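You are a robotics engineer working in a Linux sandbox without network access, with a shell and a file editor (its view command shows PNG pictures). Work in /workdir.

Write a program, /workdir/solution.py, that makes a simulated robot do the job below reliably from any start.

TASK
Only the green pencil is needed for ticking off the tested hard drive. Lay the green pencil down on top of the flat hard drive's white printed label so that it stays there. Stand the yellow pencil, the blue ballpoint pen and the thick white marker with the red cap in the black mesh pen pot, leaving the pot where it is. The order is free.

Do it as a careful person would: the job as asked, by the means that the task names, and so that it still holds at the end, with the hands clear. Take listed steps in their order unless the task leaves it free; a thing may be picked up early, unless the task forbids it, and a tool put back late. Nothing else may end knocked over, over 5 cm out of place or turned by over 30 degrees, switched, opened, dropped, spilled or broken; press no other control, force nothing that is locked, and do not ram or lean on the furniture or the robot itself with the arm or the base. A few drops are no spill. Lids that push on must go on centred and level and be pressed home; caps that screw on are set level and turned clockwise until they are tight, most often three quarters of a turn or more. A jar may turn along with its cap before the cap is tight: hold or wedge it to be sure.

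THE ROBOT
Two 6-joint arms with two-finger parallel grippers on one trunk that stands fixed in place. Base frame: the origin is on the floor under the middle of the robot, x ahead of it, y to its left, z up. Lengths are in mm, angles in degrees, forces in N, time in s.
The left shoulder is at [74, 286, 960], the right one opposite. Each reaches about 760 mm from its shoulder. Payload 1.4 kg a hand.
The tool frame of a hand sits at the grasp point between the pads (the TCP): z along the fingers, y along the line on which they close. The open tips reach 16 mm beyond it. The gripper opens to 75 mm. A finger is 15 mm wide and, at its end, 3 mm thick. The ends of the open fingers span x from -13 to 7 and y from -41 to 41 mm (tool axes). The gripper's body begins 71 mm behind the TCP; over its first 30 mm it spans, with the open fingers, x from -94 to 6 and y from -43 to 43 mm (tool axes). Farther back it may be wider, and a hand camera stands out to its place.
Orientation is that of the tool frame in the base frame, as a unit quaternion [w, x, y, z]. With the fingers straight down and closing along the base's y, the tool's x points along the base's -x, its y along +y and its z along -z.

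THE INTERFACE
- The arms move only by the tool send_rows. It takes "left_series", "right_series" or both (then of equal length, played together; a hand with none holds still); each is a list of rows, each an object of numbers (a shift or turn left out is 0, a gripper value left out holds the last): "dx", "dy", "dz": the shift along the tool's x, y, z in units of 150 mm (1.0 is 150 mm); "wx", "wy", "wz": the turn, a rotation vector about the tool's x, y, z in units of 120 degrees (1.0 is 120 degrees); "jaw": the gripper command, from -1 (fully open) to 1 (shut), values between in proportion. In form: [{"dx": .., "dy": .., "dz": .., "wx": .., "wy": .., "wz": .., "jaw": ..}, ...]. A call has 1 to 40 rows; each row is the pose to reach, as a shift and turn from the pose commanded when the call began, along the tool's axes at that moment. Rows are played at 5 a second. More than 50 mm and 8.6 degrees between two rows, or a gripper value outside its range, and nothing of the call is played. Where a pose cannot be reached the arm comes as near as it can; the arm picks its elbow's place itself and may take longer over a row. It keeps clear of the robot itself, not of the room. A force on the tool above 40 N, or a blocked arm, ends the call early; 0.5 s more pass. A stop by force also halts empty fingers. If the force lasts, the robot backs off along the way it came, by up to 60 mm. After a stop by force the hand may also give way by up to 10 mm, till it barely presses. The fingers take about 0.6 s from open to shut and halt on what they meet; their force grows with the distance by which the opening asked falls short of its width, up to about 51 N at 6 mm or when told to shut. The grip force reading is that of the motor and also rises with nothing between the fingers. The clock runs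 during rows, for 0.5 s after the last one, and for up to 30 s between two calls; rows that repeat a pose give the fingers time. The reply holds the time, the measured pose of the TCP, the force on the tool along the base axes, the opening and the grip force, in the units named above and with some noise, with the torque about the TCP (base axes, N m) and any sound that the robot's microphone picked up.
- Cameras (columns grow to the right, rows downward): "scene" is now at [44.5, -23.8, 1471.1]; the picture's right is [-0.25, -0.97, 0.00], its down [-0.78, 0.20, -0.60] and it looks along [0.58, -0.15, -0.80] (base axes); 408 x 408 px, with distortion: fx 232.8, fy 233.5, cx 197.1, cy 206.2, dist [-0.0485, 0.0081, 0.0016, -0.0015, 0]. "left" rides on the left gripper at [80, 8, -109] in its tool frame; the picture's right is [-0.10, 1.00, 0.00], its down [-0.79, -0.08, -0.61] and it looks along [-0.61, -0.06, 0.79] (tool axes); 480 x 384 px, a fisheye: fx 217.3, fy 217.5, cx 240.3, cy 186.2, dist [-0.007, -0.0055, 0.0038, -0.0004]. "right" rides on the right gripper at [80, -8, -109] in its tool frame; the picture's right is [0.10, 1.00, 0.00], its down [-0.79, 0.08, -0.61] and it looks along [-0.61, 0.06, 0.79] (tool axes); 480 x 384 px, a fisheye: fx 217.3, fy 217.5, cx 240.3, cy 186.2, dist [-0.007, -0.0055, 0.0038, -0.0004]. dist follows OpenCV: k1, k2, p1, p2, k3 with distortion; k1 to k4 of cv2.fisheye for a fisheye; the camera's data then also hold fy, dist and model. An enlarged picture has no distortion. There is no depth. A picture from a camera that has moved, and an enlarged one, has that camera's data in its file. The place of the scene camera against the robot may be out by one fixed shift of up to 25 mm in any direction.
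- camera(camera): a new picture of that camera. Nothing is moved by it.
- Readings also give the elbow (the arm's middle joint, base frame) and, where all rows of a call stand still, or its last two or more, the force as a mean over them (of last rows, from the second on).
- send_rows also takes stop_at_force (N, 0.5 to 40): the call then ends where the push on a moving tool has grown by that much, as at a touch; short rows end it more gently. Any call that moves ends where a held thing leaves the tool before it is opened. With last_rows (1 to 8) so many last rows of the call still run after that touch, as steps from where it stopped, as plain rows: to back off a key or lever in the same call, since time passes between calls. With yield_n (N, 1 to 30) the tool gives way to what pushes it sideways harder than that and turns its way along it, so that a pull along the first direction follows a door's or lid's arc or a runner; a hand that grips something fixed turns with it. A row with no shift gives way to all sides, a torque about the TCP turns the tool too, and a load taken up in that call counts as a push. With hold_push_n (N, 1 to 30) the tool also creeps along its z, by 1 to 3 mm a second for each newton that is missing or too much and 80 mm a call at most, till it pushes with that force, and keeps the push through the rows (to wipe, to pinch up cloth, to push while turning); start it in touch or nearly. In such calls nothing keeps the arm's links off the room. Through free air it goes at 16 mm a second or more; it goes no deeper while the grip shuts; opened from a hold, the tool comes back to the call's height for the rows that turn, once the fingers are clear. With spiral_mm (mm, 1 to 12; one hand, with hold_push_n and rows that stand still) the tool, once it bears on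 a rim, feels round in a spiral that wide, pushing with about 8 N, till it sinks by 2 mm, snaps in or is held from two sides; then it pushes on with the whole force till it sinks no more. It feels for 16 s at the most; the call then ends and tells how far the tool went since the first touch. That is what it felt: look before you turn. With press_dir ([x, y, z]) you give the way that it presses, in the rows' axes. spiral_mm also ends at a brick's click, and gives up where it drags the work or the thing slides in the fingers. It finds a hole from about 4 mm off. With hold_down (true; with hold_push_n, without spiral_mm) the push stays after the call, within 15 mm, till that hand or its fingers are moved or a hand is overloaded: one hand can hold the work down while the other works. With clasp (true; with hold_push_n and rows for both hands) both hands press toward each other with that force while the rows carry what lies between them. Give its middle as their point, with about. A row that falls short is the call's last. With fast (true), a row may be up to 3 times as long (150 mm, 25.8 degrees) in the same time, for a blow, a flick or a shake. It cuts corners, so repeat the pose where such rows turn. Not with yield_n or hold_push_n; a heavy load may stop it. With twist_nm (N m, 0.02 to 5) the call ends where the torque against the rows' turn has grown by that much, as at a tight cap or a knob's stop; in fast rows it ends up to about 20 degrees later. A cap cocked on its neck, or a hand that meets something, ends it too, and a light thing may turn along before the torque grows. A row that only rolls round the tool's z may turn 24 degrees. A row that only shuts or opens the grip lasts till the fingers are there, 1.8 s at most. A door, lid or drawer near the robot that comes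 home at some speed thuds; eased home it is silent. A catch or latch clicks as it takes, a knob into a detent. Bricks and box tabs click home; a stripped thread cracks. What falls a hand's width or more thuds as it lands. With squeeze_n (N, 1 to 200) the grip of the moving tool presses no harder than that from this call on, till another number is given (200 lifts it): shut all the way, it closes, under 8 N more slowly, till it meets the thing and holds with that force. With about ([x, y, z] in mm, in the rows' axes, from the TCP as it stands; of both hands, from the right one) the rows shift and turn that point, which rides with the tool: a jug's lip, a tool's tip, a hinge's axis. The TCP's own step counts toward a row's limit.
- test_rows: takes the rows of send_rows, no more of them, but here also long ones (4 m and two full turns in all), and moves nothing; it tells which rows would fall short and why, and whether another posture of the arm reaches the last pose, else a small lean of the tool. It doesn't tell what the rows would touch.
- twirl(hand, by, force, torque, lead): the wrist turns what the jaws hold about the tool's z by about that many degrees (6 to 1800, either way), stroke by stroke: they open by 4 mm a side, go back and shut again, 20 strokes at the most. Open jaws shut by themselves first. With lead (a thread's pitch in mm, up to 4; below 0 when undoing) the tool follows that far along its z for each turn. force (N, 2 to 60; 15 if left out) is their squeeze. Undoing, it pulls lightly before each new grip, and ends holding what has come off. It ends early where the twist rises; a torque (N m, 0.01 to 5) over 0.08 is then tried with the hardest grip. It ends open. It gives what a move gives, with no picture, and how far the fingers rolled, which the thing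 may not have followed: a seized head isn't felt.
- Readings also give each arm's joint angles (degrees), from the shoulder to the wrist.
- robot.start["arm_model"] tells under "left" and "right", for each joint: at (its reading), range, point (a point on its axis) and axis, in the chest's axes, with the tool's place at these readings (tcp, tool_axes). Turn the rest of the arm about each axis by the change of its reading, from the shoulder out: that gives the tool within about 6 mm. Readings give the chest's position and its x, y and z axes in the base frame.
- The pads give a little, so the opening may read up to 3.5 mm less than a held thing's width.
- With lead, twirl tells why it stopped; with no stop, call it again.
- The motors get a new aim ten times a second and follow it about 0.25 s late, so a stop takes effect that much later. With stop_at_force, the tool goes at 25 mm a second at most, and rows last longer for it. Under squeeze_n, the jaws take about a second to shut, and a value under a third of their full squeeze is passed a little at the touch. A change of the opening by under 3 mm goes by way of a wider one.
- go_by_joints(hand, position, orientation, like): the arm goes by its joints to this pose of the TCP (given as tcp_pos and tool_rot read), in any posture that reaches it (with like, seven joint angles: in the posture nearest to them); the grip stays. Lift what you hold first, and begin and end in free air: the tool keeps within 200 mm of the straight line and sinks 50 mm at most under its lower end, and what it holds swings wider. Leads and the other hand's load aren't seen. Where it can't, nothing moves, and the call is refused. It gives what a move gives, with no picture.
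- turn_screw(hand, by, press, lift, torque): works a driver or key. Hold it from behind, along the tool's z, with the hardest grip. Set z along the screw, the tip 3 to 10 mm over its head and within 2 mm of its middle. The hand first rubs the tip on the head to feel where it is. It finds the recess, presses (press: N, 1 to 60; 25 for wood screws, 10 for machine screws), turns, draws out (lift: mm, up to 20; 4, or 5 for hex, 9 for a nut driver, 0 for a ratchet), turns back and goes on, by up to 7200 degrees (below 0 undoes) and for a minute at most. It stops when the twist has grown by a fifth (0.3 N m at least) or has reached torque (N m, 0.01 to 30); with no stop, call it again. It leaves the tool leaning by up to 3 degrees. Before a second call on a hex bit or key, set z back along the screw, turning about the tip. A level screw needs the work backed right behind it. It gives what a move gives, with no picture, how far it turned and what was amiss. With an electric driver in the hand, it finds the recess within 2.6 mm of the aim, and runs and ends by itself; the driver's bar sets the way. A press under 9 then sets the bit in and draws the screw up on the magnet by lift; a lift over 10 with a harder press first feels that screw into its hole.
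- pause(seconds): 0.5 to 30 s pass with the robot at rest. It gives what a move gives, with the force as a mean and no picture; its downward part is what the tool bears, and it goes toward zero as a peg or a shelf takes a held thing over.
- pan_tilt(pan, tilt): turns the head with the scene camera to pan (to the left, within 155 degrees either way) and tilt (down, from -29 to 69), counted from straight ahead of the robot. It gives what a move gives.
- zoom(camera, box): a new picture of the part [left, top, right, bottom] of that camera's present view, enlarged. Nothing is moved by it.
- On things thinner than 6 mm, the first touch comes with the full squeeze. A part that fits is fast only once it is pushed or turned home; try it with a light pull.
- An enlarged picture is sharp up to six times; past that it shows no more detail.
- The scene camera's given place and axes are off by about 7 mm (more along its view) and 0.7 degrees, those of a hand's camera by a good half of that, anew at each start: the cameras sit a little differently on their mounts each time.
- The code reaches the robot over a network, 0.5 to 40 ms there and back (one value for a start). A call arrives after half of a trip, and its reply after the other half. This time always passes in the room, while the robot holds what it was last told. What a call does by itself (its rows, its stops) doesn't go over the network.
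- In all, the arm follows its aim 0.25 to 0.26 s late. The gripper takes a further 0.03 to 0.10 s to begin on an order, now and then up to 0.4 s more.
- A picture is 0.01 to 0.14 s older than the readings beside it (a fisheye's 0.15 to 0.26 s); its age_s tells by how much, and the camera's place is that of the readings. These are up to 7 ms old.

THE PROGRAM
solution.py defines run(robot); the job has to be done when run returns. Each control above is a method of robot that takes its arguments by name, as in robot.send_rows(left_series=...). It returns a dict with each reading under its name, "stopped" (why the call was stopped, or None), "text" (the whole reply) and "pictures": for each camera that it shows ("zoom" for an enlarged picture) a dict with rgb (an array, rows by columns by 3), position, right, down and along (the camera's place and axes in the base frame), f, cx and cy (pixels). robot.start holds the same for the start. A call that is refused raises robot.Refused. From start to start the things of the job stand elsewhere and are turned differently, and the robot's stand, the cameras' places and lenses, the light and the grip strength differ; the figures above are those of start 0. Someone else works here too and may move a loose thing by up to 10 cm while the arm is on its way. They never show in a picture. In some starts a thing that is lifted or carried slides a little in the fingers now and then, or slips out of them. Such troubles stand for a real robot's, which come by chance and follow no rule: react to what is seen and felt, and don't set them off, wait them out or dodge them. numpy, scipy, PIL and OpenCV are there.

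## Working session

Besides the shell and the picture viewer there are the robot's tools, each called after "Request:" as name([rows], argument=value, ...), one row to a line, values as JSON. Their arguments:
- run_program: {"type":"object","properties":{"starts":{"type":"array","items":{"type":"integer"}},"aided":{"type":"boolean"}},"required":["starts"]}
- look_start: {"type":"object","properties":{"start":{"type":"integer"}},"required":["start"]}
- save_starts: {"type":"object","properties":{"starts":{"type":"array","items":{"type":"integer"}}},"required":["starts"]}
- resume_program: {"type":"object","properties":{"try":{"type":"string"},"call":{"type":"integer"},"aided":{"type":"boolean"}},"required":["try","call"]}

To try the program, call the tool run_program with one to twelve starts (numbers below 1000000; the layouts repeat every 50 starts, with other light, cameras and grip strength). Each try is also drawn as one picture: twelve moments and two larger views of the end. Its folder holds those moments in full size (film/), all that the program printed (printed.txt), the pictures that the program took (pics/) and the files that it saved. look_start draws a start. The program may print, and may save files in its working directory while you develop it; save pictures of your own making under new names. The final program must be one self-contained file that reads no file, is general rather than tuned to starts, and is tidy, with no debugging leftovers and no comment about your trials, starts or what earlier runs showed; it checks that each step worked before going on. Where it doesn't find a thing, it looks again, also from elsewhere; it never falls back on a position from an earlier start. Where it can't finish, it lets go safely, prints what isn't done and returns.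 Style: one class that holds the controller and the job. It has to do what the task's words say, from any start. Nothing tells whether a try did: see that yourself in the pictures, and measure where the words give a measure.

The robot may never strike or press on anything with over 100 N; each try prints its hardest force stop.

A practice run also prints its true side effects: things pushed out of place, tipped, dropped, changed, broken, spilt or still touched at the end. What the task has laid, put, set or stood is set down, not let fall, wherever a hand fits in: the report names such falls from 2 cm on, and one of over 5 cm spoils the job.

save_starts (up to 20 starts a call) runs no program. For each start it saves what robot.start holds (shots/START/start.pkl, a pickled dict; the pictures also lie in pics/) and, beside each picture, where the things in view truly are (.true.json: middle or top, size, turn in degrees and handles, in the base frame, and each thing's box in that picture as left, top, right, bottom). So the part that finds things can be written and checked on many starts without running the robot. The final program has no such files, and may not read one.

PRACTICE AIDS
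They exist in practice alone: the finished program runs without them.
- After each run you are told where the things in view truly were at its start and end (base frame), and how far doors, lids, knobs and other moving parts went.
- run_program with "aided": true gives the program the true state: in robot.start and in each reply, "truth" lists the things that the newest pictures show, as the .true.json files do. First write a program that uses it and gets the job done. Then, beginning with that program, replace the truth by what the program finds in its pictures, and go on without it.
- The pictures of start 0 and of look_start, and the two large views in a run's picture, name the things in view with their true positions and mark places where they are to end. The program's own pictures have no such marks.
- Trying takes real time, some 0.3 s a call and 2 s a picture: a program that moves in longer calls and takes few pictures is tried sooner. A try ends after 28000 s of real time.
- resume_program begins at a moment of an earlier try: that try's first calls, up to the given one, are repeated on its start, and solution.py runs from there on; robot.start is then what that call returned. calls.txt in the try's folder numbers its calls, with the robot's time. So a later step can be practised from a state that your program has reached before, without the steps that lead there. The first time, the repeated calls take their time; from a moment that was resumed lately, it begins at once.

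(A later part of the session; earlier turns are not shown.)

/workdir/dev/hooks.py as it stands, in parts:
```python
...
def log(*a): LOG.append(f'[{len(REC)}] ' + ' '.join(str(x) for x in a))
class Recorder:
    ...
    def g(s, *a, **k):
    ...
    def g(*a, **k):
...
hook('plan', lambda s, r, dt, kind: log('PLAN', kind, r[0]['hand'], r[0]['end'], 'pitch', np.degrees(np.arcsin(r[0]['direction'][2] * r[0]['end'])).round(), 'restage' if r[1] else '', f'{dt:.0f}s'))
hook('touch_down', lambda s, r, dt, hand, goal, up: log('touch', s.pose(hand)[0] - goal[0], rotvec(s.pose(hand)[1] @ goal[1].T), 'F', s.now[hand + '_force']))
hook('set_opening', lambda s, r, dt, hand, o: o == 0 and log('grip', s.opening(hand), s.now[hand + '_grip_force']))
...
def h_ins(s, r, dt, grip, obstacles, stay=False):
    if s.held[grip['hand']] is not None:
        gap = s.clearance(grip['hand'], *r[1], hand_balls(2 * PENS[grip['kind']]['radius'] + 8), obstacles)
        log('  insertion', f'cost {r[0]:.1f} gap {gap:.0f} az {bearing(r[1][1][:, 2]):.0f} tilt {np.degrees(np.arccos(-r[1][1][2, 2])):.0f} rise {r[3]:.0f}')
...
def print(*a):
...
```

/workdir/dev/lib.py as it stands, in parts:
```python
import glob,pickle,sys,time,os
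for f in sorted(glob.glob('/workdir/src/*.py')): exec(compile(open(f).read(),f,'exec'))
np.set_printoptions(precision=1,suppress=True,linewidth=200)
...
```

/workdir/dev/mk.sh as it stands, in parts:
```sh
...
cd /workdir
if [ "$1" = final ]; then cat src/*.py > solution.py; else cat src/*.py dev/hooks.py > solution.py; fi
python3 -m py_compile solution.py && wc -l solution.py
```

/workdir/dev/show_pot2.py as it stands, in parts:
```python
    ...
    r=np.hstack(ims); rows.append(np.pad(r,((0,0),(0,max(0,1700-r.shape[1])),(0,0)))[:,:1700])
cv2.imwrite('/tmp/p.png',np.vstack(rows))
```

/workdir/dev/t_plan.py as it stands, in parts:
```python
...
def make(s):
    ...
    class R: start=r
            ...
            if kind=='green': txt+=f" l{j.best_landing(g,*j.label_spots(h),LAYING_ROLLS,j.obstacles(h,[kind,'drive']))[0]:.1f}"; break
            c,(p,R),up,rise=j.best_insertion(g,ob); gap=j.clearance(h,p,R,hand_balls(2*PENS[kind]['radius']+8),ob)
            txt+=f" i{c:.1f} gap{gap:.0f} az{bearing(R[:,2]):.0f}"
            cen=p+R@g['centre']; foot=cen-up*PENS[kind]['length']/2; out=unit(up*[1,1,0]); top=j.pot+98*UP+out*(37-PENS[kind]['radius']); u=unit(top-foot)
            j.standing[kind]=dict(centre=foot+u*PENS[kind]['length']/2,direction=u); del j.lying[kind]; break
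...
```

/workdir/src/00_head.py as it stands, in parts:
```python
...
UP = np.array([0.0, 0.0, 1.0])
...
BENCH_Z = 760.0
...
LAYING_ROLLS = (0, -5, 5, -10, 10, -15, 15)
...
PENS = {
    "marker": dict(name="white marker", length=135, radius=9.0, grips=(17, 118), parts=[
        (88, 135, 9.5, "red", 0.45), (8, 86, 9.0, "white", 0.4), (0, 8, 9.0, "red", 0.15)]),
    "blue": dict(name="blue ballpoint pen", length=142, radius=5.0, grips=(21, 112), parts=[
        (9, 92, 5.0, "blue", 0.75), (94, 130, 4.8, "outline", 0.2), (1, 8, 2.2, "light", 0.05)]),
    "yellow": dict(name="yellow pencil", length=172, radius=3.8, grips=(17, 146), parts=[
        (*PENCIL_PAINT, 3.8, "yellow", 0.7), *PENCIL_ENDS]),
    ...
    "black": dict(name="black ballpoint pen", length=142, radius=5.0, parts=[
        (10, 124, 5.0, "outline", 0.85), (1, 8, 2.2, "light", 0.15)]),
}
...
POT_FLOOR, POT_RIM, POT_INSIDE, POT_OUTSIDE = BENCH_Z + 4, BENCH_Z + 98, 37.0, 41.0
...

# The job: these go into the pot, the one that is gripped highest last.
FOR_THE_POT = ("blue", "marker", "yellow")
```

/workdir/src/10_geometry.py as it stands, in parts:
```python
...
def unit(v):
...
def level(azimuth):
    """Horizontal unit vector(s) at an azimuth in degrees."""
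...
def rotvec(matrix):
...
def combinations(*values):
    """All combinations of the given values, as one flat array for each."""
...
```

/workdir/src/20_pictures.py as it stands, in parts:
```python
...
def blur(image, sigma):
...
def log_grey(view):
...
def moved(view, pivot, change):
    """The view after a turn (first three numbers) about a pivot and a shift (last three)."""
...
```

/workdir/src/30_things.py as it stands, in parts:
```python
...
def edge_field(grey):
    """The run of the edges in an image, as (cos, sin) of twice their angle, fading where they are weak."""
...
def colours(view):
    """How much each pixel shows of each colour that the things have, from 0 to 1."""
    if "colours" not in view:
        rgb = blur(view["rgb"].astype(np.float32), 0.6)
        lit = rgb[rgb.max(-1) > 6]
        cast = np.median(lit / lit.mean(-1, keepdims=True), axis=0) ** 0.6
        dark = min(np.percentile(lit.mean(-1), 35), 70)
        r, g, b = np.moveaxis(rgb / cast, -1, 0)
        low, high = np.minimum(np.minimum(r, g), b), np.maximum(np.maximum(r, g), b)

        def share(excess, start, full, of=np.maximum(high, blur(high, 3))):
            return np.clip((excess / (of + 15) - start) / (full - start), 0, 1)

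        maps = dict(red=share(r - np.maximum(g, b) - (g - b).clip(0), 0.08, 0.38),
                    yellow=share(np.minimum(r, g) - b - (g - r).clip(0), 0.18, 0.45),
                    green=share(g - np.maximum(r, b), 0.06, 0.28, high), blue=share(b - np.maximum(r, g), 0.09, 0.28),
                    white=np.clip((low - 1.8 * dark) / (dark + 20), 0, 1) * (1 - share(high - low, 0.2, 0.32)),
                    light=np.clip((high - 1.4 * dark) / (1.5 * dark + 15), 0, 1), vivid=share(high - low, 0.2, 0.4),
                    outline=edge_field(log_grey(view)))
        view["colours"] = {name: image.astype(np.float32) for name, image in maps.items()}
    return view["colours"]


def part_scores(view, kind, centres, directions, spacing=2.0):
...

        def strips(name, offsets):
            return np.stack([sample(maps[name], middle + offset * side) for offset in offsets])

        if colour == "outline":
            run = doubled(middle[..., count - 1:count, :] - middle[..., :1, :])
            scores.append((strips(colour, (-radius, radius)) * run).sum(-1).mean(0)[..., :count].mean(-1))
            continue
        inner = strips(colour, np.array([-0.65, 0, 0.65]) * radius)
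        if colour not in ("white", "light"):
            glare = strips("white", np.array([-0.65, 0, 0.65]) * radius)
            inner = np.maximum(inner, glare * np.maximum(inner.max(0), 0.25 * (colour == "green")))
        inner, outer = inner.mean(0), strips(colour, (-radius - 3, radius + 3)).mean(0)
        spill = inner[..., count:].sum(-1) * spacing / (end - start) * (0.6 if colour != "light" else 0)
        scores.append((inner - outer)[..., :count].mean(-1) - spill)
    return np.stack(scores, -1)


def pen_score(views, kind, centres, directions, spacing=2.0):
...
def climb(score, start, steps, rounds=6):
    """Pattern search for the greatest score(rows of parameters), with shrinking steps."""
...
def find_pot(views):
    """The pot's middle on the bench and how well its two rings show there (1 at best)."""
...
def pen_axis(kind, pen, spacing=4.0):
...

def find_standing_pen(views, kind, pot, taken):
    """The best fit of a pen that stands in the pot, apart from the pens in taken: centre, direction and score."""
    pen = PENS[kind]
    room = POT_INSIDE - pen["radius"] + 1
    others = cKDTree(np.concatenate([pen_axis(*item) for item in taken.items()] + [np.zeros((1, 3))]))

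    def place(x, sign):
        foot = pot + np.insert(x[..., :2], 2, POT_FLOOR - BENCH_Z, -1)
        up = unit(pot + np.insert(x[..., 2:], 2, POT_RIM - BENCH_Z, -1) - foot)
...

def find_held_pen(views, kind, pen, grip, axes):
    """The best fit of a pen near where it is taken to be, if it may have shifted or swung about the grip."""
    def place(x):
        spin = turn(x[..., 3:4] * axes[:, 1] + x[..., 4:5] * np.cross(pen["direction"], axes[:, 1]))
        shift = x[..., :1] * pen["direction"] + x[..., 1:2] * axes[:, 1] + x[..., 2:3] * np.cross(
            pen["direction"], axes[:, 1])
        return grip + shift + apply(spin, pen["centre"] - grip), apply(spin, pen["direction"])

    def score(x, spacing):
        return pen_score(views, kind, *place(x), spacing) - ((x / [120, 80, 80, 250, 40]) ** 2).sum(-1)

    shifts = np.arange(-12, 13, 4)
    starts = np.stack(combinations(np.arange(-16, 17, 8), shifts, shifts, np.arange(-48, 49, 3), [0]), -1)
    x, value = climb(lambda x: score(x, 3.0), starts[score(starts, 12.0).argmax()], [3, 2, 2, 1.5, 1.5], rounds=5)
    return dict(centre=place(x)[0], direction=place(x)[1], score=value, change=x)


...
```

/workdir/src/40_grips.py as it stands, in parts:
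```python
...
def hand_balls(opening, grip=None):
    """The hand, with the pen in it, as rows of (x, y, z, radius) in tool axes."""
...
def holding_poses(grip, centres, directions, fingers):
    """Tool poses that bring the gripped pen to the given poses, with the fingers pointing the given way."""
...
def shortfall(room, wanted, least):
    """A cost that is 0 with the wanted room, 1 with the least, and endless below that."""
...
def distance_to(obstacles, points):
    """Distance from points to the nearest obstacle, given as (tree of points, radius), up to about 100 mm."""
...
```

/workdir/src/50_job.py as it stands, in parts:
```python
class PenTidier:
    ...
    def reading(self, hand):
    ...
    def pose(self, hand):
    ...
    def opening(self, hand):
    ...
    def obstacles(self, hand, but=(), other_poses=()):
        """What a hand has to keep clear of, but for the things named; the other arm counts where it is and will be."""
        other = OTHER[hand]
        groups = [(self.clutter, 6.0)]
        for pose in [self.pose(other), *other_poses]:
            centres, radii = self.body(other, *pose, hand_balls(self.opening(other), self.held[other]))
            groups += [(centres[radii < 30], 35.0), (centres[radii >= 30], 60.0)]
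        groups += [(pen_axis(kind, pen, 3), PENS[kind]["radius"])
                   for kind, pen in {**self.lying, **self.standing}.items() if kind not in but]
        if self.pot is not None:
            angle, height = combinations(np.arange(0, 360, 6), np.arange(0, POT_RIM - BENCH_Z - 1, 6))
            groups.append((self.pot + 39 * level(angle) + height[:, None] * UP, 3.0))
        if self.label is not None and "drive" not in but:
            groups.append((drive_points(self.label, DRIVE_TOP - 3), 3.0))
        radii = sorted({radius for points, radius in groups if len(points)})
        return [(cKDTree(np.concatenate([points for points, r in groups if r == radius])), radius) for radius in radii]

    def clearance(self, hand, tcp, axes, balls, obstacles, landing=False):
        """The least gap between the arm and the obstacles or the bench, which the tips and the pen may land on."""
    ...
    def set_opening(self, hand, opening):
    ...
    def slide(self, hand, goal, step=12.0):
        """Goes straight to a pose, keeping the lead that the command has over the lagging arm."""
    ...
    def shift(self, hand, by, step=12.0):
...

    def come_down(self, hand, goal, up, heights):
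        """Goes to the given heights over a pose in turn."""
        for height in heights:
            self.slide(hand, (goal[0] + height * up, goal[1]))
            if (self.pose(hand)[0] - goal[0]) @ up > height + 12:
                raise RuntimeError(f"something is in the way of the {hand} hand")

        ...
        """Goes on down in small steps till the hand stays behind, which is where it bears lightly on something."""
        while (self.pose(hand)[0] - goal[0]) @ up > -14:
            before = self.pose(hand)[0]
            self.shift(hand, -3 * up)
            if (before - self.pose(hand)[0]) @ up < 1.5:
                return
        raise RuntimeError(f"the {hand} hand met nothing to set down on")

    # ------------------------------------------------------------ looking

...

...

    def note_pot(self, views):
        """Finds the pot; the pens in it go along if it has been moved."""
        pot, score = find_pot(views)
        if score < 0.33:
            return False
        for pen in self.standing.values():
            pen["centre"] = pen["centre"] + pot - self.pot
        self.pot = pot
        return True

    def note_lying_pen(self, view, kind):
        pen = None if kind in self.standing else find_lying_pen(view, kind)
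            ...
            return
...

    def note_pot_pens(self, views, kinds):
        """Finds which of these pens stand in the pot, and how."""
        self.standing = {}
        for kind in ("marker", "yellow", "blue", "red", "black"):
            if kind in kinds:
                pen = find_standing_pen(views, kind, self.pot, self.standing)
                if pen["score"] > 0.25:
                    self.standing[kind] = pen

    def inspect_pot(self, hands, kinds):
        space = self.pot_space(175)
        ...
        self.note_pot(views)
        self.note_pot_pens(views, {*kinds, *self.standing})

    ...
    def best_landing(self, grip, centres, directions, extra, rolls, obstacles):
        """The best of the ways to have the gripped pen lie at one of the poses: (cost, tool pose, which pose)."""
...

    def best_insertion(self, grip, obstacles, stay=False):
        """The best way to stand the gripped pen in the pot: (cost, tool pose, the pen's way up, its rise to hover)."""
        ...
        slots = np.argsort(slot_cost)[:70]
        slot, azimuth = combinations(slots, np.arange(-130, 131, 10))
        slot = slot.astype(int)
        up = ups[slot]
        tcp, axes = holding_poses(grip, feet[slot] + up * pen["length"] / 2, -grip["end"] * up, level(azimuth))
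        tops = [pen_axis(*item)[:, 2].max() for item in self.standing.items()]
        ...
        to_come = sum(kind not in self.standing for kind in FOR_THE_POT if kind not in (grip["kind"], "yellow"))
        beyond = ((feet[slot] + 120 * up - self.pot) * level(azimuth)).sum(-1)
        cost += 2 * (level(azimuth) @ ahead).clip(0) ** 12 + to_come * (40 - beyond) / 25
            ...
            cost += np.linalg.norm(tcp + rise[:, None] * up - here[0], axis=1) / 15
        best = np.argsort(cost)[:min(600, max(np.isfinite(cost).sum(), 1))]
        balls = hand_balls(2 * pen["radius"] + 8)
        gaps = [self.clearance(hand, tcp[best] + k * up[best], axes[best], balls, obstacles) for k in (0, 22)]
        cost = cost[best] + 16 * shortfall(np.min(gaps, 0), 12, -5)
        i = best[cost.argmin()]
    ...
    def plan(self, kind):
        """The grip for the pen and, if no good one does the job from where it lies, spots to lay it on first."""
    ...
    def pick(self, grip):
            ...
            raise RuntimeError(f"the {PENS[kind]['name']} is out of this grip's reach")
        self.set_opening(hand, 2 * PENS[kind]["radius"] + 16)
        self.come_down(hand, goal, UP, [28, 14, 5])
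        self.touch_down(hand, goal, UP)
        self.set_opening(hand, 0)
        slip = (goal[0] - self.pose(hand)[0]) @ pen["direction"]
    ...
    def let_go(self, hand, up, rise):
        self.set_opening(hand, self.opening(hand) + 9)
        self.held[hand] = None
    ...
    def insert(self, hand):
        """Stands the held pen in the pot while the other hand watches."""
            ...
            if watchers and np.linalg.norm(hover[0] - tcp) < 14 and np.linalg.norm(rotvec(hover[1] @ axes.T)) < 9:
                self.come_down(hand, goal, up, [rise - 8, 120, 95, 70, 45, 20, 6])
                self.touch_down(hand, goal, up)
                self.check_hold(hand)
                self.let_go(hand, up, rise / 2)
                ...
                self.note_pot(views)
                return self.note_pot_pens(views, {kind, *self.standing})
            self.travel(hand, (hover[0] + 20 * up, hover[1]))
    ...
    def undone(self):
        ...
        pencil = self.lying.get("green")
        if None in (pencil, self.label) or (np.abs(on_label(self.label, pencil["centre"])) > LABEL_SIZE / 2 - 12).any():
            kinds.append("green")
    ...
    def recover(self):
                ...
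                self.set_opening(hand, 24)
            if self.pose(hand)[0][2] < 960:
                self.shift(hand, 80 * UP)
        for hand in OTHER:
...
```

```bash
cd /workdir && cp -r src src_v1 && python3 - <<'EOF'
import re
def sub(f,a,b,n=1):
    s=open(f).read(); assert s.count(a)>=1,(f,a); s=s.replace(a,b) if n==0 else s.replace(a,b,n); open(f,'w').write(s)
H,T,G,J='src/00_head.py','src/30_things.py','src/40_grips.py','src/50_job.py'
sub(H,'''(10, 124, 5.0, "outline", 0.85), (1, 8, 2.2, "light", 0.15)]),''','''(10, 124, 5.0, "outline", 0.45), (10, 124, 5.0, "dark", 0.45), (1, 8, 2.2, "light", 0.1)]),''')
sub(H,'grips=(17, 146)','grips=(15, 147)')
sub(H,'''# The job: these go into the pot, the one that is gripped highest last.
FOR_THE_POT = ("blue", "marker", "yellow")''','''# The job: these go into the pot, the one that is gripped highest last. The pens that are in it get a wider berth.
FOR_THE_POT = ("blue", "marker", "yellow")
BERTH = {"red": 4.0, "black": 5.0}''')
sub(T,'''                    outline=edge_field(log_grey(view)))''','''                    dark=blur(log_grey(view), 1.2) * -4, outline=edge_field(log_grey(view)))''')
sub(T,'''        inner = strips(colour, np.array([-0.65, 0, 0.65]) * radius)
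''','''        inner = strips(colour, np.array([-0.65, 0, 0.65]) * radius)
        if colour == "dark":
            ridge = inner.mean(0) - strips(colour, (-radius - 2.5, radius + 2.5)).max(0)
            scores.append(ridge.clip(0, 1)[..., :count].mean(-1))
            continue
''')
s=open(T).read()
a=s.index('def find_standing_pen'); b=s.index('def find_held_pen')
s=s[:a]+'''def standing_pose(kind, pot, foot, top):
    """Centre and way up of a pen in the pot, from its offsets (x, y) on the floor and at the height of the rim."""
    foot = pot + np.insert(foot, 2, POT_FLOOR - BENCH_Z, -1)
    up = unit(pot + np.insert(top, 2, POT_RIM - BENCH_Z, -1) - foot)
    return foot + up * PENS[kind]["length"] / 2, up


def crowding(kind, centres, directions, taken):
    """How deep a pen would reach into the pens in taken."""
    others = cKDTree(np.concatenate([pen_axis(*item) for item in taken.items()] + [np.zeros((1, 3))]))
    line = centres[..., None, :] + np.linspace(-60, 60, 5)[:, None] * directions[..., None, :]
    return (PENS[kind]["radius"] + 5 - others.query(line)[0]).clip(0).mean(-1)


def find_standing_pen(views, kind, pot, taken):
    """The best fit of a pen that stands in the pot, apart from the pens in taken: centre, direction and score."""
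    room = POT_INSIDE - PENS[kind]["radius"] + 1

    def score(x, sign, spacing):
        centres, ups = standing_pose(kind, pot, x[..., :2], x[..., 2:])
        foot, top = np.linalg.norm(x[..., :2], axis=-1), np.linalg.norm(x[..., 2:], axis=-1)
        misplaced = crowding(kind, centres, ups, taken) + (foot - room - 2).clip(0) + (top - room).clip(0)
        return pen_score(views, kind, centres, sign * ups, spacing) - 0.05 * misplaced + 0.001 * top

    disc = np.stack(combinations(np.arange(-32, 33, 8), np.arange(-32, 33, 8)), -1)
    disc = disc[np.linalg.norm(disc, axis=1) <= room + 1]
    radius, angle = combinations(np.array([0.3, 0.6, 0.8, 0.98]) * room, np.arange(0, 360, 9))
    tops = radius[:, None] * level(angle)[:, :2]
    starts = np.hstack([np.repeat(disc, len(tops), 0), np.tile(tops, (len(disc), 1))])
    fits = []
    for sign in (-1, 1):
        start = starts[score(starts, sign, 10.0).argmax()]
        x, value = climb(lambda x: score(x, sign, 4.0), start, [4, 4, 2, 2], rounds=4)
        centre, up = standing_pose(kind, pot, x[:2], x[2:])
        fits.append(dict(centre=centre, direction=sign * up, score=value))
    return max(fits, key=lambda fit: fit["score"])


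def find_leaning_pen(views, kind, pot, taken):
    """The same for a pen that hardly shows: it is sought only leaning on the rim, and rather far from the others."""
    angle, foot, top = combinations(np.arange(0, 360, 2), (16, 20, 24), (31, 33))
    out = level(angle)[:, :2]
    centres, ups = standing_pose(kind, pot, foot[:, None] * out, top[:, None] * out)
    scores = pen_score(views, kind, centres, -ups)
    company = sum(np.exp(-np.linalg.norm(centres - pen["centre"], axis=1) / 30) for pen in taken.values())
    best = (scores - 0.5 * company).argmax()
    return dict(centre=centres[best], direction=-ups[best], score=scores[best])


'''+s[b:]
open(T,'w').write(s)
EOF
cat > dev/t_black.py <<'EOF'
exec(open('dev/lib.py').read())
P=pickle.load(open('dev/potset.pkl','rb'))
for s,d in P.items():
  o=[]
  for sel in([0,1,2],[0,1],[0,2],[0]):
    V=[d['views'][i] for i in sel if i<len(d['views'])]; t0=time.time()
    red=find_standing_pen(V,'red',d['pot'],{}); b=find_leaning_pen(V,'black',d['pot'],{'red':red}); t=d['true']['black']; b0=find_leaning_pen(V,'black',d['pot'],{})
    c,u=t['centre'],t['direction']
    o.append(f"red {np.linalg.norm(red['centre']-d['true']['red']['centre']):.0f} blk {b['score']:.2f} {np.linalg.norm(b['centre']-c):.0f} {np.linalg.norm(b0['centre']-c):.0f}")
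  print(s,' | '.join(o),round(time.time()-t0,1))
EOF
python3 dev/t_black.py
```

```text
1 red 2 blk 0.22 2 59 | red 2 blk 0.27 2 59 | red 1 blk 0.21 2 59 | red 18 blk 0.35 4 4 0.1
2 red 4 blk 0.30 2 2 | red 4 blk 0.37 2 2 | red 3 blk 0.22 2 56 | red 12 blk 0.28 2 2 0.2
5 red 2 blk 0.34 7 7 | red 3 blk 0.40 7 7 | red 1 blk 0.24 7 56 | red 5 blk 0.27 6 56 0.1
8 red 3 blk 0.30 2 2 | red 3 blk 0.38 3 3 | red 3 blk 0.25 1 57 | red 2 blk 0.36 7 7 0.1
14 red 2 blk 0.24 1 59 | red 2 blk 0.29 1 59 | red 2 blk 0.22 7 59 | red 15 blk 0.19 4 59 0.1
15 red 2 blk 0.33 2 2 | red 1 blk 0.36 2 2 | red 2 blk 0.32 2 2 | red 24 blk 0.37 2 2 0.1
19 red 1 blk 0.36 1 1 | red 3 blk 0.43 1 1 | red 2 blk 0.36 1 1 | red 2 blk 0.38 4 1 0.1
24 red 2 blk 0.35 1 1 | red 1 blk 0.39 1 1 | red 2 blk 0.31 1 56 | red 2 blk 0.30 12 56 0.1
27 red 2 blk 0.24 1 58 | red 3 blk 0.27 1 58 | red 3 blk 0.17 3 58 | red 33 blk 0.32 58 58 0.1
28 red 4 blk 0.33 2 1 | red 4 blk 0.45 2 2 | red 3 blk 0.21 2 57 | red 4 blk 0.33 4 4 0.1
```

```bash
cd /workdir && cat > /tmp/ed.py <<'EOF'
def sub(f,a,b):
    s=open(f).read(); assert s.count(a)==1,(f,a,s.count(a)); open(f,'w').write(s.replace(a,b))
def repl(f,start,end,new):
    s=open(f).read(); assert s.count(start)==1,(start,s.count(start)); a=s.index(start); b=s.index(end,a+1) if end else len(s); open(f,'w').write(s[:a]+new+s[b:])
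H,GE,P,T,G,J=('/workdir/src/'+n for n in('00_head.py','10_geometry.py','20_pictures.py','30_things.py','40_grips.py','50_job.py'))
EOF
python3 - <<'EOF'
exec(open('/tmp/ed.py').read())
sub(J,'''        groups += [(pen_axis(kind, pen, 3), PENS[kind]["radius"])
                   for kind, pen in {**self.lying, **self.standing}.items() if kind not in but]
        if self.pot is not None:''','''        groups += [(pen_axis(kind, pen, 3), PENS[kind]["radius"] + BERTH.get(kind, 0))
                   for kind, pen in {**self.lying, **self.standing}.items() if kind not in but]
        if self.pot is not None and "pot" not in but:''')
repl(J,'    def come_down(','    # ------------------------------------------------------------ looking','''    def lag(self, hand, up):
        """How far the hand is above its command."""
        return (self.reading(hand)[0] - self.aim[hand][0]) @ up

    def come_down(self, hand, goal, up, heights):
        """Goes to the given heights over a pose in turn; returns the greatest lag on the way."""
        lags = []
        for height in heights:
            self.slide(hand, (goal[0] + height * up, goal[1]))
            lags.append(self.lag(hand, up))
            if lags[-1] > 16:
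                raise RuntimeError(f"something is in the way of the {hand} hand")
        return max(lags)

    def touch_down(self, hand, goal, up, heights):
        """Comes down, at last in small steps, till the hand stays behind by more than friction accounts for."""
        friction = np.clip(self.come_down(hand, goal, up, heights), 5, 11)
        while (self.pose(hand)[0] - goal[0]) @ up > -20:
            before = self.pose(hand)[0]
            self.shift(hand, -2.5 * up)
            if (before - self.pose(hand)[0]) @ up < 1.2 and self.lag(hand, up) > friction + 2.5:
                return
        raise RuntimeError(f"the {hand} hand met nothing to set down on")

''')
repl(J,'    def note_pot(self, views):','    def note_lying_pen','''    def note_pot(self, views):
        """Finds the pot; the pens in it go along if it has been moved."""
        pot, score = find_pot(views)
        if score < 0.33 or self.standing and np.linalg.norm(pot - self.pot) < 6:
            return
        for pen in self.standing.values():
            pen["centre"] = pen["centre"] + pot - self.pot
        self.pot = pot

''')
repl(J,'    def note_pot_pens(','    def inspect_pot','''    def note_pot_pens(self, views, kinds):
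        """Finds which of these pens stand in the pot, and how."""
        for kind in kinds:
            self.standing.pop(kind, None)
            find = find_leaning_pen if kind == "black" else find_standing_pen
            pen = find(views, kind, self.pot, self.standing)
            if pen["score"] > (0.1 if kind == "black" else 0.25):
                self.standing[kind] = pen

''')
sub(J,'self.note_pot_pens(views, {*kinds, *self.standing})','self.note_pot_pens(views, kinds)')
repl(J,'    def best_insertion(','        slot, azimuth = comb','''    def pot_slots(self, hand, kind):
        """Ways for a pen to stand in the pot so that it stays, or leans over to a free part of the rim:
        centres, ways up and costs."""
        radius = PENS[kind]["radius"]
        room = POT_INSIDE - radius
        angle, foot, top = combinations(np.arange(0, 360, 12), (-10, -3, 4, 11, 18), room - np.array([6, 11, 16, 22]))
        keep = top - foot > (-1 if kind == "marker" else 8)
        out, foot, top = level(angle[keep])[:, :2], foot[keep, None], top[keep, None]
        pens = self.obstacles(hand, [kind, "pot"])
        gaps = []
        for lean_to in (room, top):
            centres, ups = standing_pose(kind, self.pot, foot * out, lean_to * out)
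            line = centres[:, None] + ups[:, None] * np.linspace(-0.45, 0.65, 24)[:, None] * PENS[kind]["length"]
            gaps.append(distance_to(pens, line).min(-1) - radius)
        cost = 3 * shortfall(gaps[0], 12, -2) + 8 * shortfall(gaps[1], 11, 0) + ((room - top[:, 0]) / 14) ** 2
        return centres, ups, cost

    def best_insertion(self, grip, obstacles, stay=False):
        """The best way to stand the gripped pen in the pot: (cost, tool pose, the pen's way up, its rise to hover)."""
        hand, pen = grip["hand"], PENS[grip["kind"]]
        centres, ups, slot_cost = self.pot_slots(hand, grip["kind"])
        slots = np.argsort(slot_cost)[:110]
''')
sub(J,'holding_poses(grip, feet[slot] + up * pen["length"] / 2, -grip','holding_poses(grip, centres[slot], -grip')
sub(J,'((feet[slot] + 120 * up - self.pot)','((centres[slot] + 50 * up - self.pot)')
sub(J,'''        best = np.argsort(cost)[:min(600, max(np.isfinite(cost).sum(), 1))]
        balls = hand_balls(2 * pen["radius"] + 8)
        gaps = [self.clearance(hand, tcp[best] + k * up[best], axes[best], balls, obstacles) for k in (0, 22)]
        cost = cost[best] + 16 * shortfall(np.min(gaps, 0), 12, -5)''','''        best = np.argsort(cost)[:min(900, max(np.isfinite(cost).sum(), 1))]
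        balls = hand_balls(2 * pen["radius"] + 6)
        gaps = [self.clearance(hand, tcp[best] + k * up[best], axes[best], balls, obstacles) for k in (-4, 20)]
        cost = cost[best] + 20 * shortfall(np.min(gaps, 0), 10, -3)''')
sub(J,'''        self.set_opening(hand, 2 * PENS[kind]["radius"] + 16)
        self.come_down(hand, goal, UP, [28, 14, 5])
        self.touch_down(hand, goal, UP)
''','''        self.set_opening(hand, 2 * PENS[kind]["radius"] + 16)
        self.touch_down(hand, goal, UP, [36, 22, 9])
''')
sub(J,'''            self.come_down(hand, goal, UP, [28, 14, 5])
            self.touch_down(hand, goal, UP)
''','''            self.touch_down(hand, goal, UP, [36, 22, 9])
''')
sub(J,'''                self.come_down(hand, goal, up, [rise - 8, 120, 95, 70, 45, 20, 6])
                self.touch_down(hand, goal, up)
''','''                self.touch_down(hand, goal, up, [rise - 10, *range(125, 10, -22)])
''')
sub(J,'self.set_opening(hand, self.opening(hand) + 9)','self.set_opening(hand, 2 * PENS[self.held[hand]["kind"]]["radius"] + 6)')
sub(J,'return self.note_pot_pens(views, {kind, *self.standing})','return self.note_pot_pens(views, [kind, *(other for other in self.standing if other != "black")])')
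sub(J,'''            if self.pose(hand)[0][2] < 960:
                self.shift(hand, 80 * UP)''','''            tcp = self.pose(hand)[0]
            over_pot = self.pot is not None and np.linalg.norm((tcp - self.pot)[:2]) < 2 * POT_OUTSIDE
            self.shift(hand, max((1070 if over_pot else 860) - tcp[2], 0) * UP)''')
sub(J,'if None in (pencil, self.label) or (np.abs','if not (pencil and self.label) or (np.abs')
sub('dev/hooks.py',"lambda s, r, dt, hand, goal, up: log('touch', s.pose(hand)[0] - goal[0], rotvec(s.pose(hand)[1] @ goal[1].T), 'F', s.now[hand + '_force'])","lambda s, r, dt, hand, goal, up, hs: log('touch', s.pose(hand)[0] - goal[0], rotvec(s.pose(hand)[1] @ goal[1].T), 'F', s.now[hand + '_force'], f'lag {s.lag(hand, up):.1f}')")
sub('dev/hooks.py',"hand_balls(2 * PENS[grip['kind']]['radius'] + 8)","hand_balls(2 * PENS[grip['kind']]['radius'] + 6)")
sub('dev/t_plan.py',"hand_balls(2*PENS[kind]['radius']+8)","hand_balls(2*PENS[kind]['radius']+6)")
sub('dev/t_plan.py','''            cen=p+R@g['centre'];''','''            sg=distance_to(j.obstacles(h,[kind,'pot']),pen_axis(kind,dict(centre=p+R@g['centre'],direction=up))).min()-PENS[kind]['radius']; txt+=f" s{sg:.0f} l{np.degrees(np.arccos(up[2])):.0f}"
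            cen=p+R@g['centre'];''')
EOF
(python3 dev/t_plan.py $(seq 0 14) > /tmp/a.txt &  python3 dev/t_plan.py $(seq 15 29) > /tmp/b.txt; wait); cat /tmp/a.txt /tmp/b.txt | cut -c1-260
```

```text
0 b: r+1 a0 p3.2 i3.0 gap12 az91 s7 l9 | m: l-1 a-10 p0.3 >> l+1 a0 p0.0 i7.5 gap3 az-90 s8 l2 | y: r-1 a10 p0.2 i4.9 gap10 az80 s3 l15 | g: r+1 a10 p0.2 l0.5 9
1 b: r+1 a29 p2.2 i3.5 gap12 az78 s7 l6 | m: l+1 a-10 p0.2 i11.2 gap2 az-30 s8 l2 | y: l-1 a10 p0.2 i5.0 gap12 az-51 s3 l18 | g: r+1 a-20 p0.6 l0.0 9
2 b: r+1 a0 p4.3 i5.1 gap12 az41 s7 l9 | m: l-1 a0 p0.0 >> l-1 a20 p0.6 i10.8 gap1 az31 s8 l2 | y: l-1 a10 p0.2 i4.5 gap12 az-29 s3 l18 | g: r-1 a-45 p3.3 l0.5 12
3 b: r+1 a0 p0.3 i2.6 gap9 az60 s9 l9 | m: l-1 a0 p0.0 i10.1 gap3 az40 s7 l2 | y: l+1 a10 p0.2 i4.7 gap11 az-60 s3 l15 | g: r-1 a-20 p0.6 l0.0 8
4 b: r+1 a0 p0.9 i2.4 gap12 az60 s8 l9 | m: l+1 a0 p0.0 i1.4 gap13 az-70 s7 l2 | y: l+1 a0 p0.0 >> r+1 a10 p0.2 i4.5 gap13 az69 s3 l18 | g: r-1 a0 p0.1 l0.3 11
5 b: l+1 a20 p2.0 i3.5 gap13 az-69 s8 l6 | m: l+1 a0 p0.2 i9.7 gap3 az20 s6 l2 | y: l-1 a0 p0.0 >> l+1 a10 p0.2 i4.5 gap16 az-69 s3 l18 | g: r-1 a-45 p3.3 l3.9 13
6 b: r+1 a-10 p0.4 >> r+1 a10 p0.2 i3.4 gap12 az50 s8 l6 | m: l+1 a0 p0.0 i0.7 gap13 az-60 s8 l2 | y: r+1 a10 p1.4 i4.9 gap10 az60 s3 l15 | g: r+1 a-20 p0.6 l0.2 12
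7 b: r+1 a29 p2.4 i3.4 gap10 az57 s7 l6 | m: l+1 a0 p0.0 i9.5 gap2 az-50 s7 l2 | y: l-1 a0 p0.0 >> r+1 a10 p0.2 i4.8 gap12 az60 s3 l15 | g: r+1 a0 p0.0 l0.0 15
8 b: l+1 a10 p0.4 i2.8 gap11 az-39 s9 l6 | m: l+1 a0 p1.6 i9.4 gap2 az-40 s7 l2 | y: l+1 a10 p0.2 i4.9 gap10 az-60 s3 l15 | g: r-1 a-20 p0.6 l0.1 8
9 b: r+1 a0 p0.0 i2.7 gap11 az40 s7 l9 | m: l-1 a0 p0.0 i1.0 gap13 az-50 s8 l2 | y: l+1 a10 p0.2 i5.0 gap12 az-71 s-0 l18 | g: r-1 a10 p0.2 l0.5 6
10 b: l+1 a0 p3.5 i3.7 gap12 az-90 s7 l6 | m: l+1 a0 p0.2 i10.7 gap1 az20 s8 l2 | y: l-1 a-20 p0.6 >> l+1 a10 p0.2 i4.5 gap12 az-69 s3 l18 | g: r-1 a-30 p1.4 l0.4 16
11 b: l+1 a-10 p0.3 >> l+1 a-10 p0.2 i5.7 gap8 az-20 s7 l12 | m: FAIL | y: r+1 a-20 p0.9 i6.4 gap13 az52 s3 l6 | g: r-1 a-30 p1.4 l0.8 10
12 b: r+1 a0 p0.0 >> r+1 a0 p0.0 i3.1 gap14 az80 s8 l9 | m: l+1 a29 p1.3 i7.8 gap3 az-41 s7 l2 | y: r+1 a20 p0.6 i4.5 gap14 az70 s3 l18 | g: r+1 a10 p0.2 l0.8 14
13 b: l+1 a29 p3.6 i3.4 gap13 az-32 s8 l6 | m: l+1 a0 p0.0 >> r+1 a0 p0.1 i1.1 gap9 az50 s8 l2 | y: l+1 a10 p0.2 i4.7 gap11 az-70 s3 l15 | g: r+1 a-30 p1.4 l1.1 13
14 b: r+1 a-30 p2.3 >> r+1 a0 p0.0 i2.9 gap10 az100 s7 l9 | m: l+1 a0 p0.0 >> l+1 a0 p0.0 i9.1 gap3 az-20 s6 l2 | y: l-1 a20 p0.6 i5.1 gap10 az-30 s4 l18 | g: r+1 a-30 p1.4 l0.5 15
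15 b: r-1 a-20 p0.6 >> r+1 a0 p0.0 i3.4 gap9 az-10 s7 l9 | m: l+1 a0 p4.9 i0.9 gap11 az-70 s8 l2 | y: l+1 a20 p0.9 i4.9 gap12 az-50 s0 l18 | g: r+1 a-10 p0.2 l0.0 9
16 b: l+1 a20 p3.2 i3.8 gap13 az-21 s7 l6 | m: l+1 a-10 p0.2 >> r+1 a0 p0.0 i0.6 gap12 az80 s8 l2 | y: l+1 a10 p0.2 i5.0 gap13 az-60 s3 l18 | g: r+1 a-10 p0.2 l0.0 12
17 b: r+1 a29 p2.6 i3.4 gap12 az62 s8 l6 | m: l+1 a10 p0.2 i1.0 gap12 az-60 s9 l2 | y: l-1 a20 p0.6 i4.9 gap11 az-39 s1 l18 | g: r+1 a-38 p2.3 l0.0 5
18 b: r-1 a-20 p0.6 >> r+1 a0 p0.0 i2.7 gap13 az91 s8 l9 | m: l-1 a-10 p0.2 i11.0 gap2 az-30 s8 l2 | y: l-1 a20 p0.7 i5.0 gap12 az-39 s3 l18 | g: r-1 a10 p0.2 l0.0 14
19 b: r+1 a10 p2.0 i3.5 gap8 az71 s7 l9 | m: l-1 a10 p0.2 i1.3 gap12 az-40 s8 l2 | y: l+1 a20 p0.6 i5.0 gap13 az-51 s0 l18 | g: r+1 a0 p0.0 l0.0 5
20 b: r+1 a-20 p0.6 >> r+1 a0 p0.0 i3.0 gap9 az50 s8 l9 | m: l+1 a-10 p2.3 i10.5 gap3 az-69 s4 l7 | y: r-1 a0 p0.0 i6.5 gap9 az40 s2 l6 | g: r-1 a-20 p0.6 l0.0 12
21 b: r+1 a0 p0.0 i2.4 gap12 az70 s8 l9 | m: l+1 a0 p0.0 i1.4 gap11 az-70 s7 l2 | y: l+1 a10 p0.2 i5.1 gap12 az-50 s-0 l18 | g: r+1 a0 p0.0 l0.0 7
22 b: l-1 a-20 p0.6 >> l+1 a0 p0.0 i3.1 gap14 az-40 s7 l9 | m: l-1 a0 p0.0 i4.8 gap5 az20 s9 l2 | y: r+1 a29 p2.6 i5.0 gap12 az85 s-0 l18 | g: r+1 a10 p0.2 l0.1 15
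23 b: l+1 a-38 p2.5 >> l+1 a10 p0.2 i2.9 gap12 az-39 s8 l6 | m: l+1 a0 p0.0 >> l-1 a20 p0.6 i10.2 gap1 az-41 s7 l2 | y: l+1 a10 p1.7 i4.6 gap10 az-71 s3 l18 | g: r-1 a-20 p0.6 l0.1 15
24 b: r-1 a-20 p0.6 >> r+1 a0 p0.0 i3.1 gap9 az70 s7 l9 | m: l-1 a0 p0.1 >> l+1 a29 p1.4 i7.6 gap4 az-61 s5 l2 | y: r-1 a20 p1.1 i4.9 gap10 az50 s3 l15 | g: r-1 a0 p0.0 l0.0 14
25 b: r+1 a-20 p0.6 >> r+1 a0 p0.0 i2.7 gap9 az60 s9 l9 | m: l+1 a0 p0.0 i9.5 gap3 az40 s7 l2 | y: r-1 a20 p0.8 i4.9 gap10 az49 s3 l15 | g: r+1 a0 p0.0 l0.1 14
26 b: l+1 a-30 p1.7 >> l+1 a10 p0.2 i3.2 gap14 az-80 s9 l6 | m: l+1 a-30 p1.4 >> r+1 a0 p0.0 i1.3 gap8 az90 s8 l2 | y: r-1 a20 p0.7 i5.2 gap10 az39 s3 l18 | g: r-1 a-10 p0.2 l0.0 16
27 b: r+1 a-38 p2.3 >> r+1 a0 p0.0 i3.5 gap10 az-0 s7 l9 | m: l-1 a10 p0.2 i1.4 gap10 az-60 s9 l2 | y: l+1 a20 p0.7 i5.0 gap12 az-17 s3 l18 | g: r+1 a10 p0.2 l0.4 8
28 b: r-1 a-30 p1.4 >> r+1 a0 p0.0 i3.2 gap13 az-10 s8 l9 | m: l+1 a-20 p0.6 >> l-1 a10 p0.2 i2.6 gap7 az-70 s7 l2 | y: r-1 a-10 p0.5 >> r+1 a0 p0.0 i4.5 gap15 az67 s3 l18 | g: r+1 a-38 p2.3 l0.0 17
29 b: r+1 a0 p0.0 >> r+1 a10 p0.2 i3.0 gap9 az49 s8 l9 | m: l-1 a0 p0.4 i8.9 gap3 az30 s6 l2 | y: l-1 a20 p0.6 i4.5 gap12 az-70 s3 l18 | g: r-1 a0 p0.0 l0.1 14
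```

```bash
cd /workdir && cat > dev/t_plot.py <<'EOF'
import sys
_a=sys.argv; __name__='x'
exec(open('dev/t_plan.py').read())
COL=dict(red=(0,0,255),black=(0,0,0),blue=(255,100,0),marker=(200,0,200),yellow=(0,200,230))
rows=[]
for s in map(int,_a[1:]):
    j=make(s); ims=[]
    for kind in('blue','marker','yellow'):
        im=np.full((300,300,3),255,np.uint8); px=lambda p:(int(150-2*(p[1]-j.pot[1])),int(130-2*(p[0]-j.pot[0])))
        cv2.circle(im,px(j.pot),74,(0,0,0),1)
        for it in range(3):
            try: g,spots=j.plan(kind)
            except RuntimeError: break
            h=g['hand']; ob=j.obstacles(h,[kind])
            if spots is not None:
                c,pose,i=j.best_landing(g,*spots,LAYING_ROLLS,ob); j.lying[kind]=dict(centre=spots[0][i],direction=spots[1][i]); j.shifts[kind]+=1; continue
            c,(p,R),up,rise=j.best_insertion(g,ob); b=hand_balls(2*PENS[kind]['radius']+6)
            for q in b:
                w=p+R@q[:3]
                if w[2]-q[3]<910: cv2.circle(im,px(w),int(2*q[3]),(0,160,0),1)
            cen=p+R@g['centre']
            for k,pen in{**j.standing,kind:dict(centre=cen,direction=up)}.items():
                ax=pen_axis(k,pen); ax=ax[np.argsort(ax[:,2])]; cv2.line(im,px(ax[0]),px(ax[-1]),COL[k],1); cv2.circle(im,px(ax[-1]),int(2*PENS[k]['radius']),COL[k],-1); cv2.circle(im,px(ax[0]),int(2*PENS[k]['radius']),COL[k],1)
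            cv2.putText(im,f"{s} {h[0]} {c:.1f} gap {j.clearance(h,p,R,b,ob):.0f} t{np.degrees(np.arccos(-R[2,2])):.0f}",(3,14),0,.5,(0,0,0))
            foot=cen-up*PENS[kind]['length']/2; out=unit(up*[1,1,0]); top=j.pot+98*UP+out*(37-PENS[kind]['radius']); u=unit(top-foot)
            if kind=='marker' and up[2]>np.cos(np.radians(5)): u=UP
            j.standing[kind]=dict(centre=foot+u*PENS[kind]['length']/2,direction=u); del j.lying[kind]; break
        ims.append(im)
    rows.append(np.hstack(ims))
rows=[np.hstack(rows[i:i+2]) for i in range(0,len(rows),2)]
cv2.imwrite('/tmp/p.png',np.vstack(rows))
EOF
python3 dev/t_plot.py 8 11 3 1 21 25
```

```text
(no output)
```

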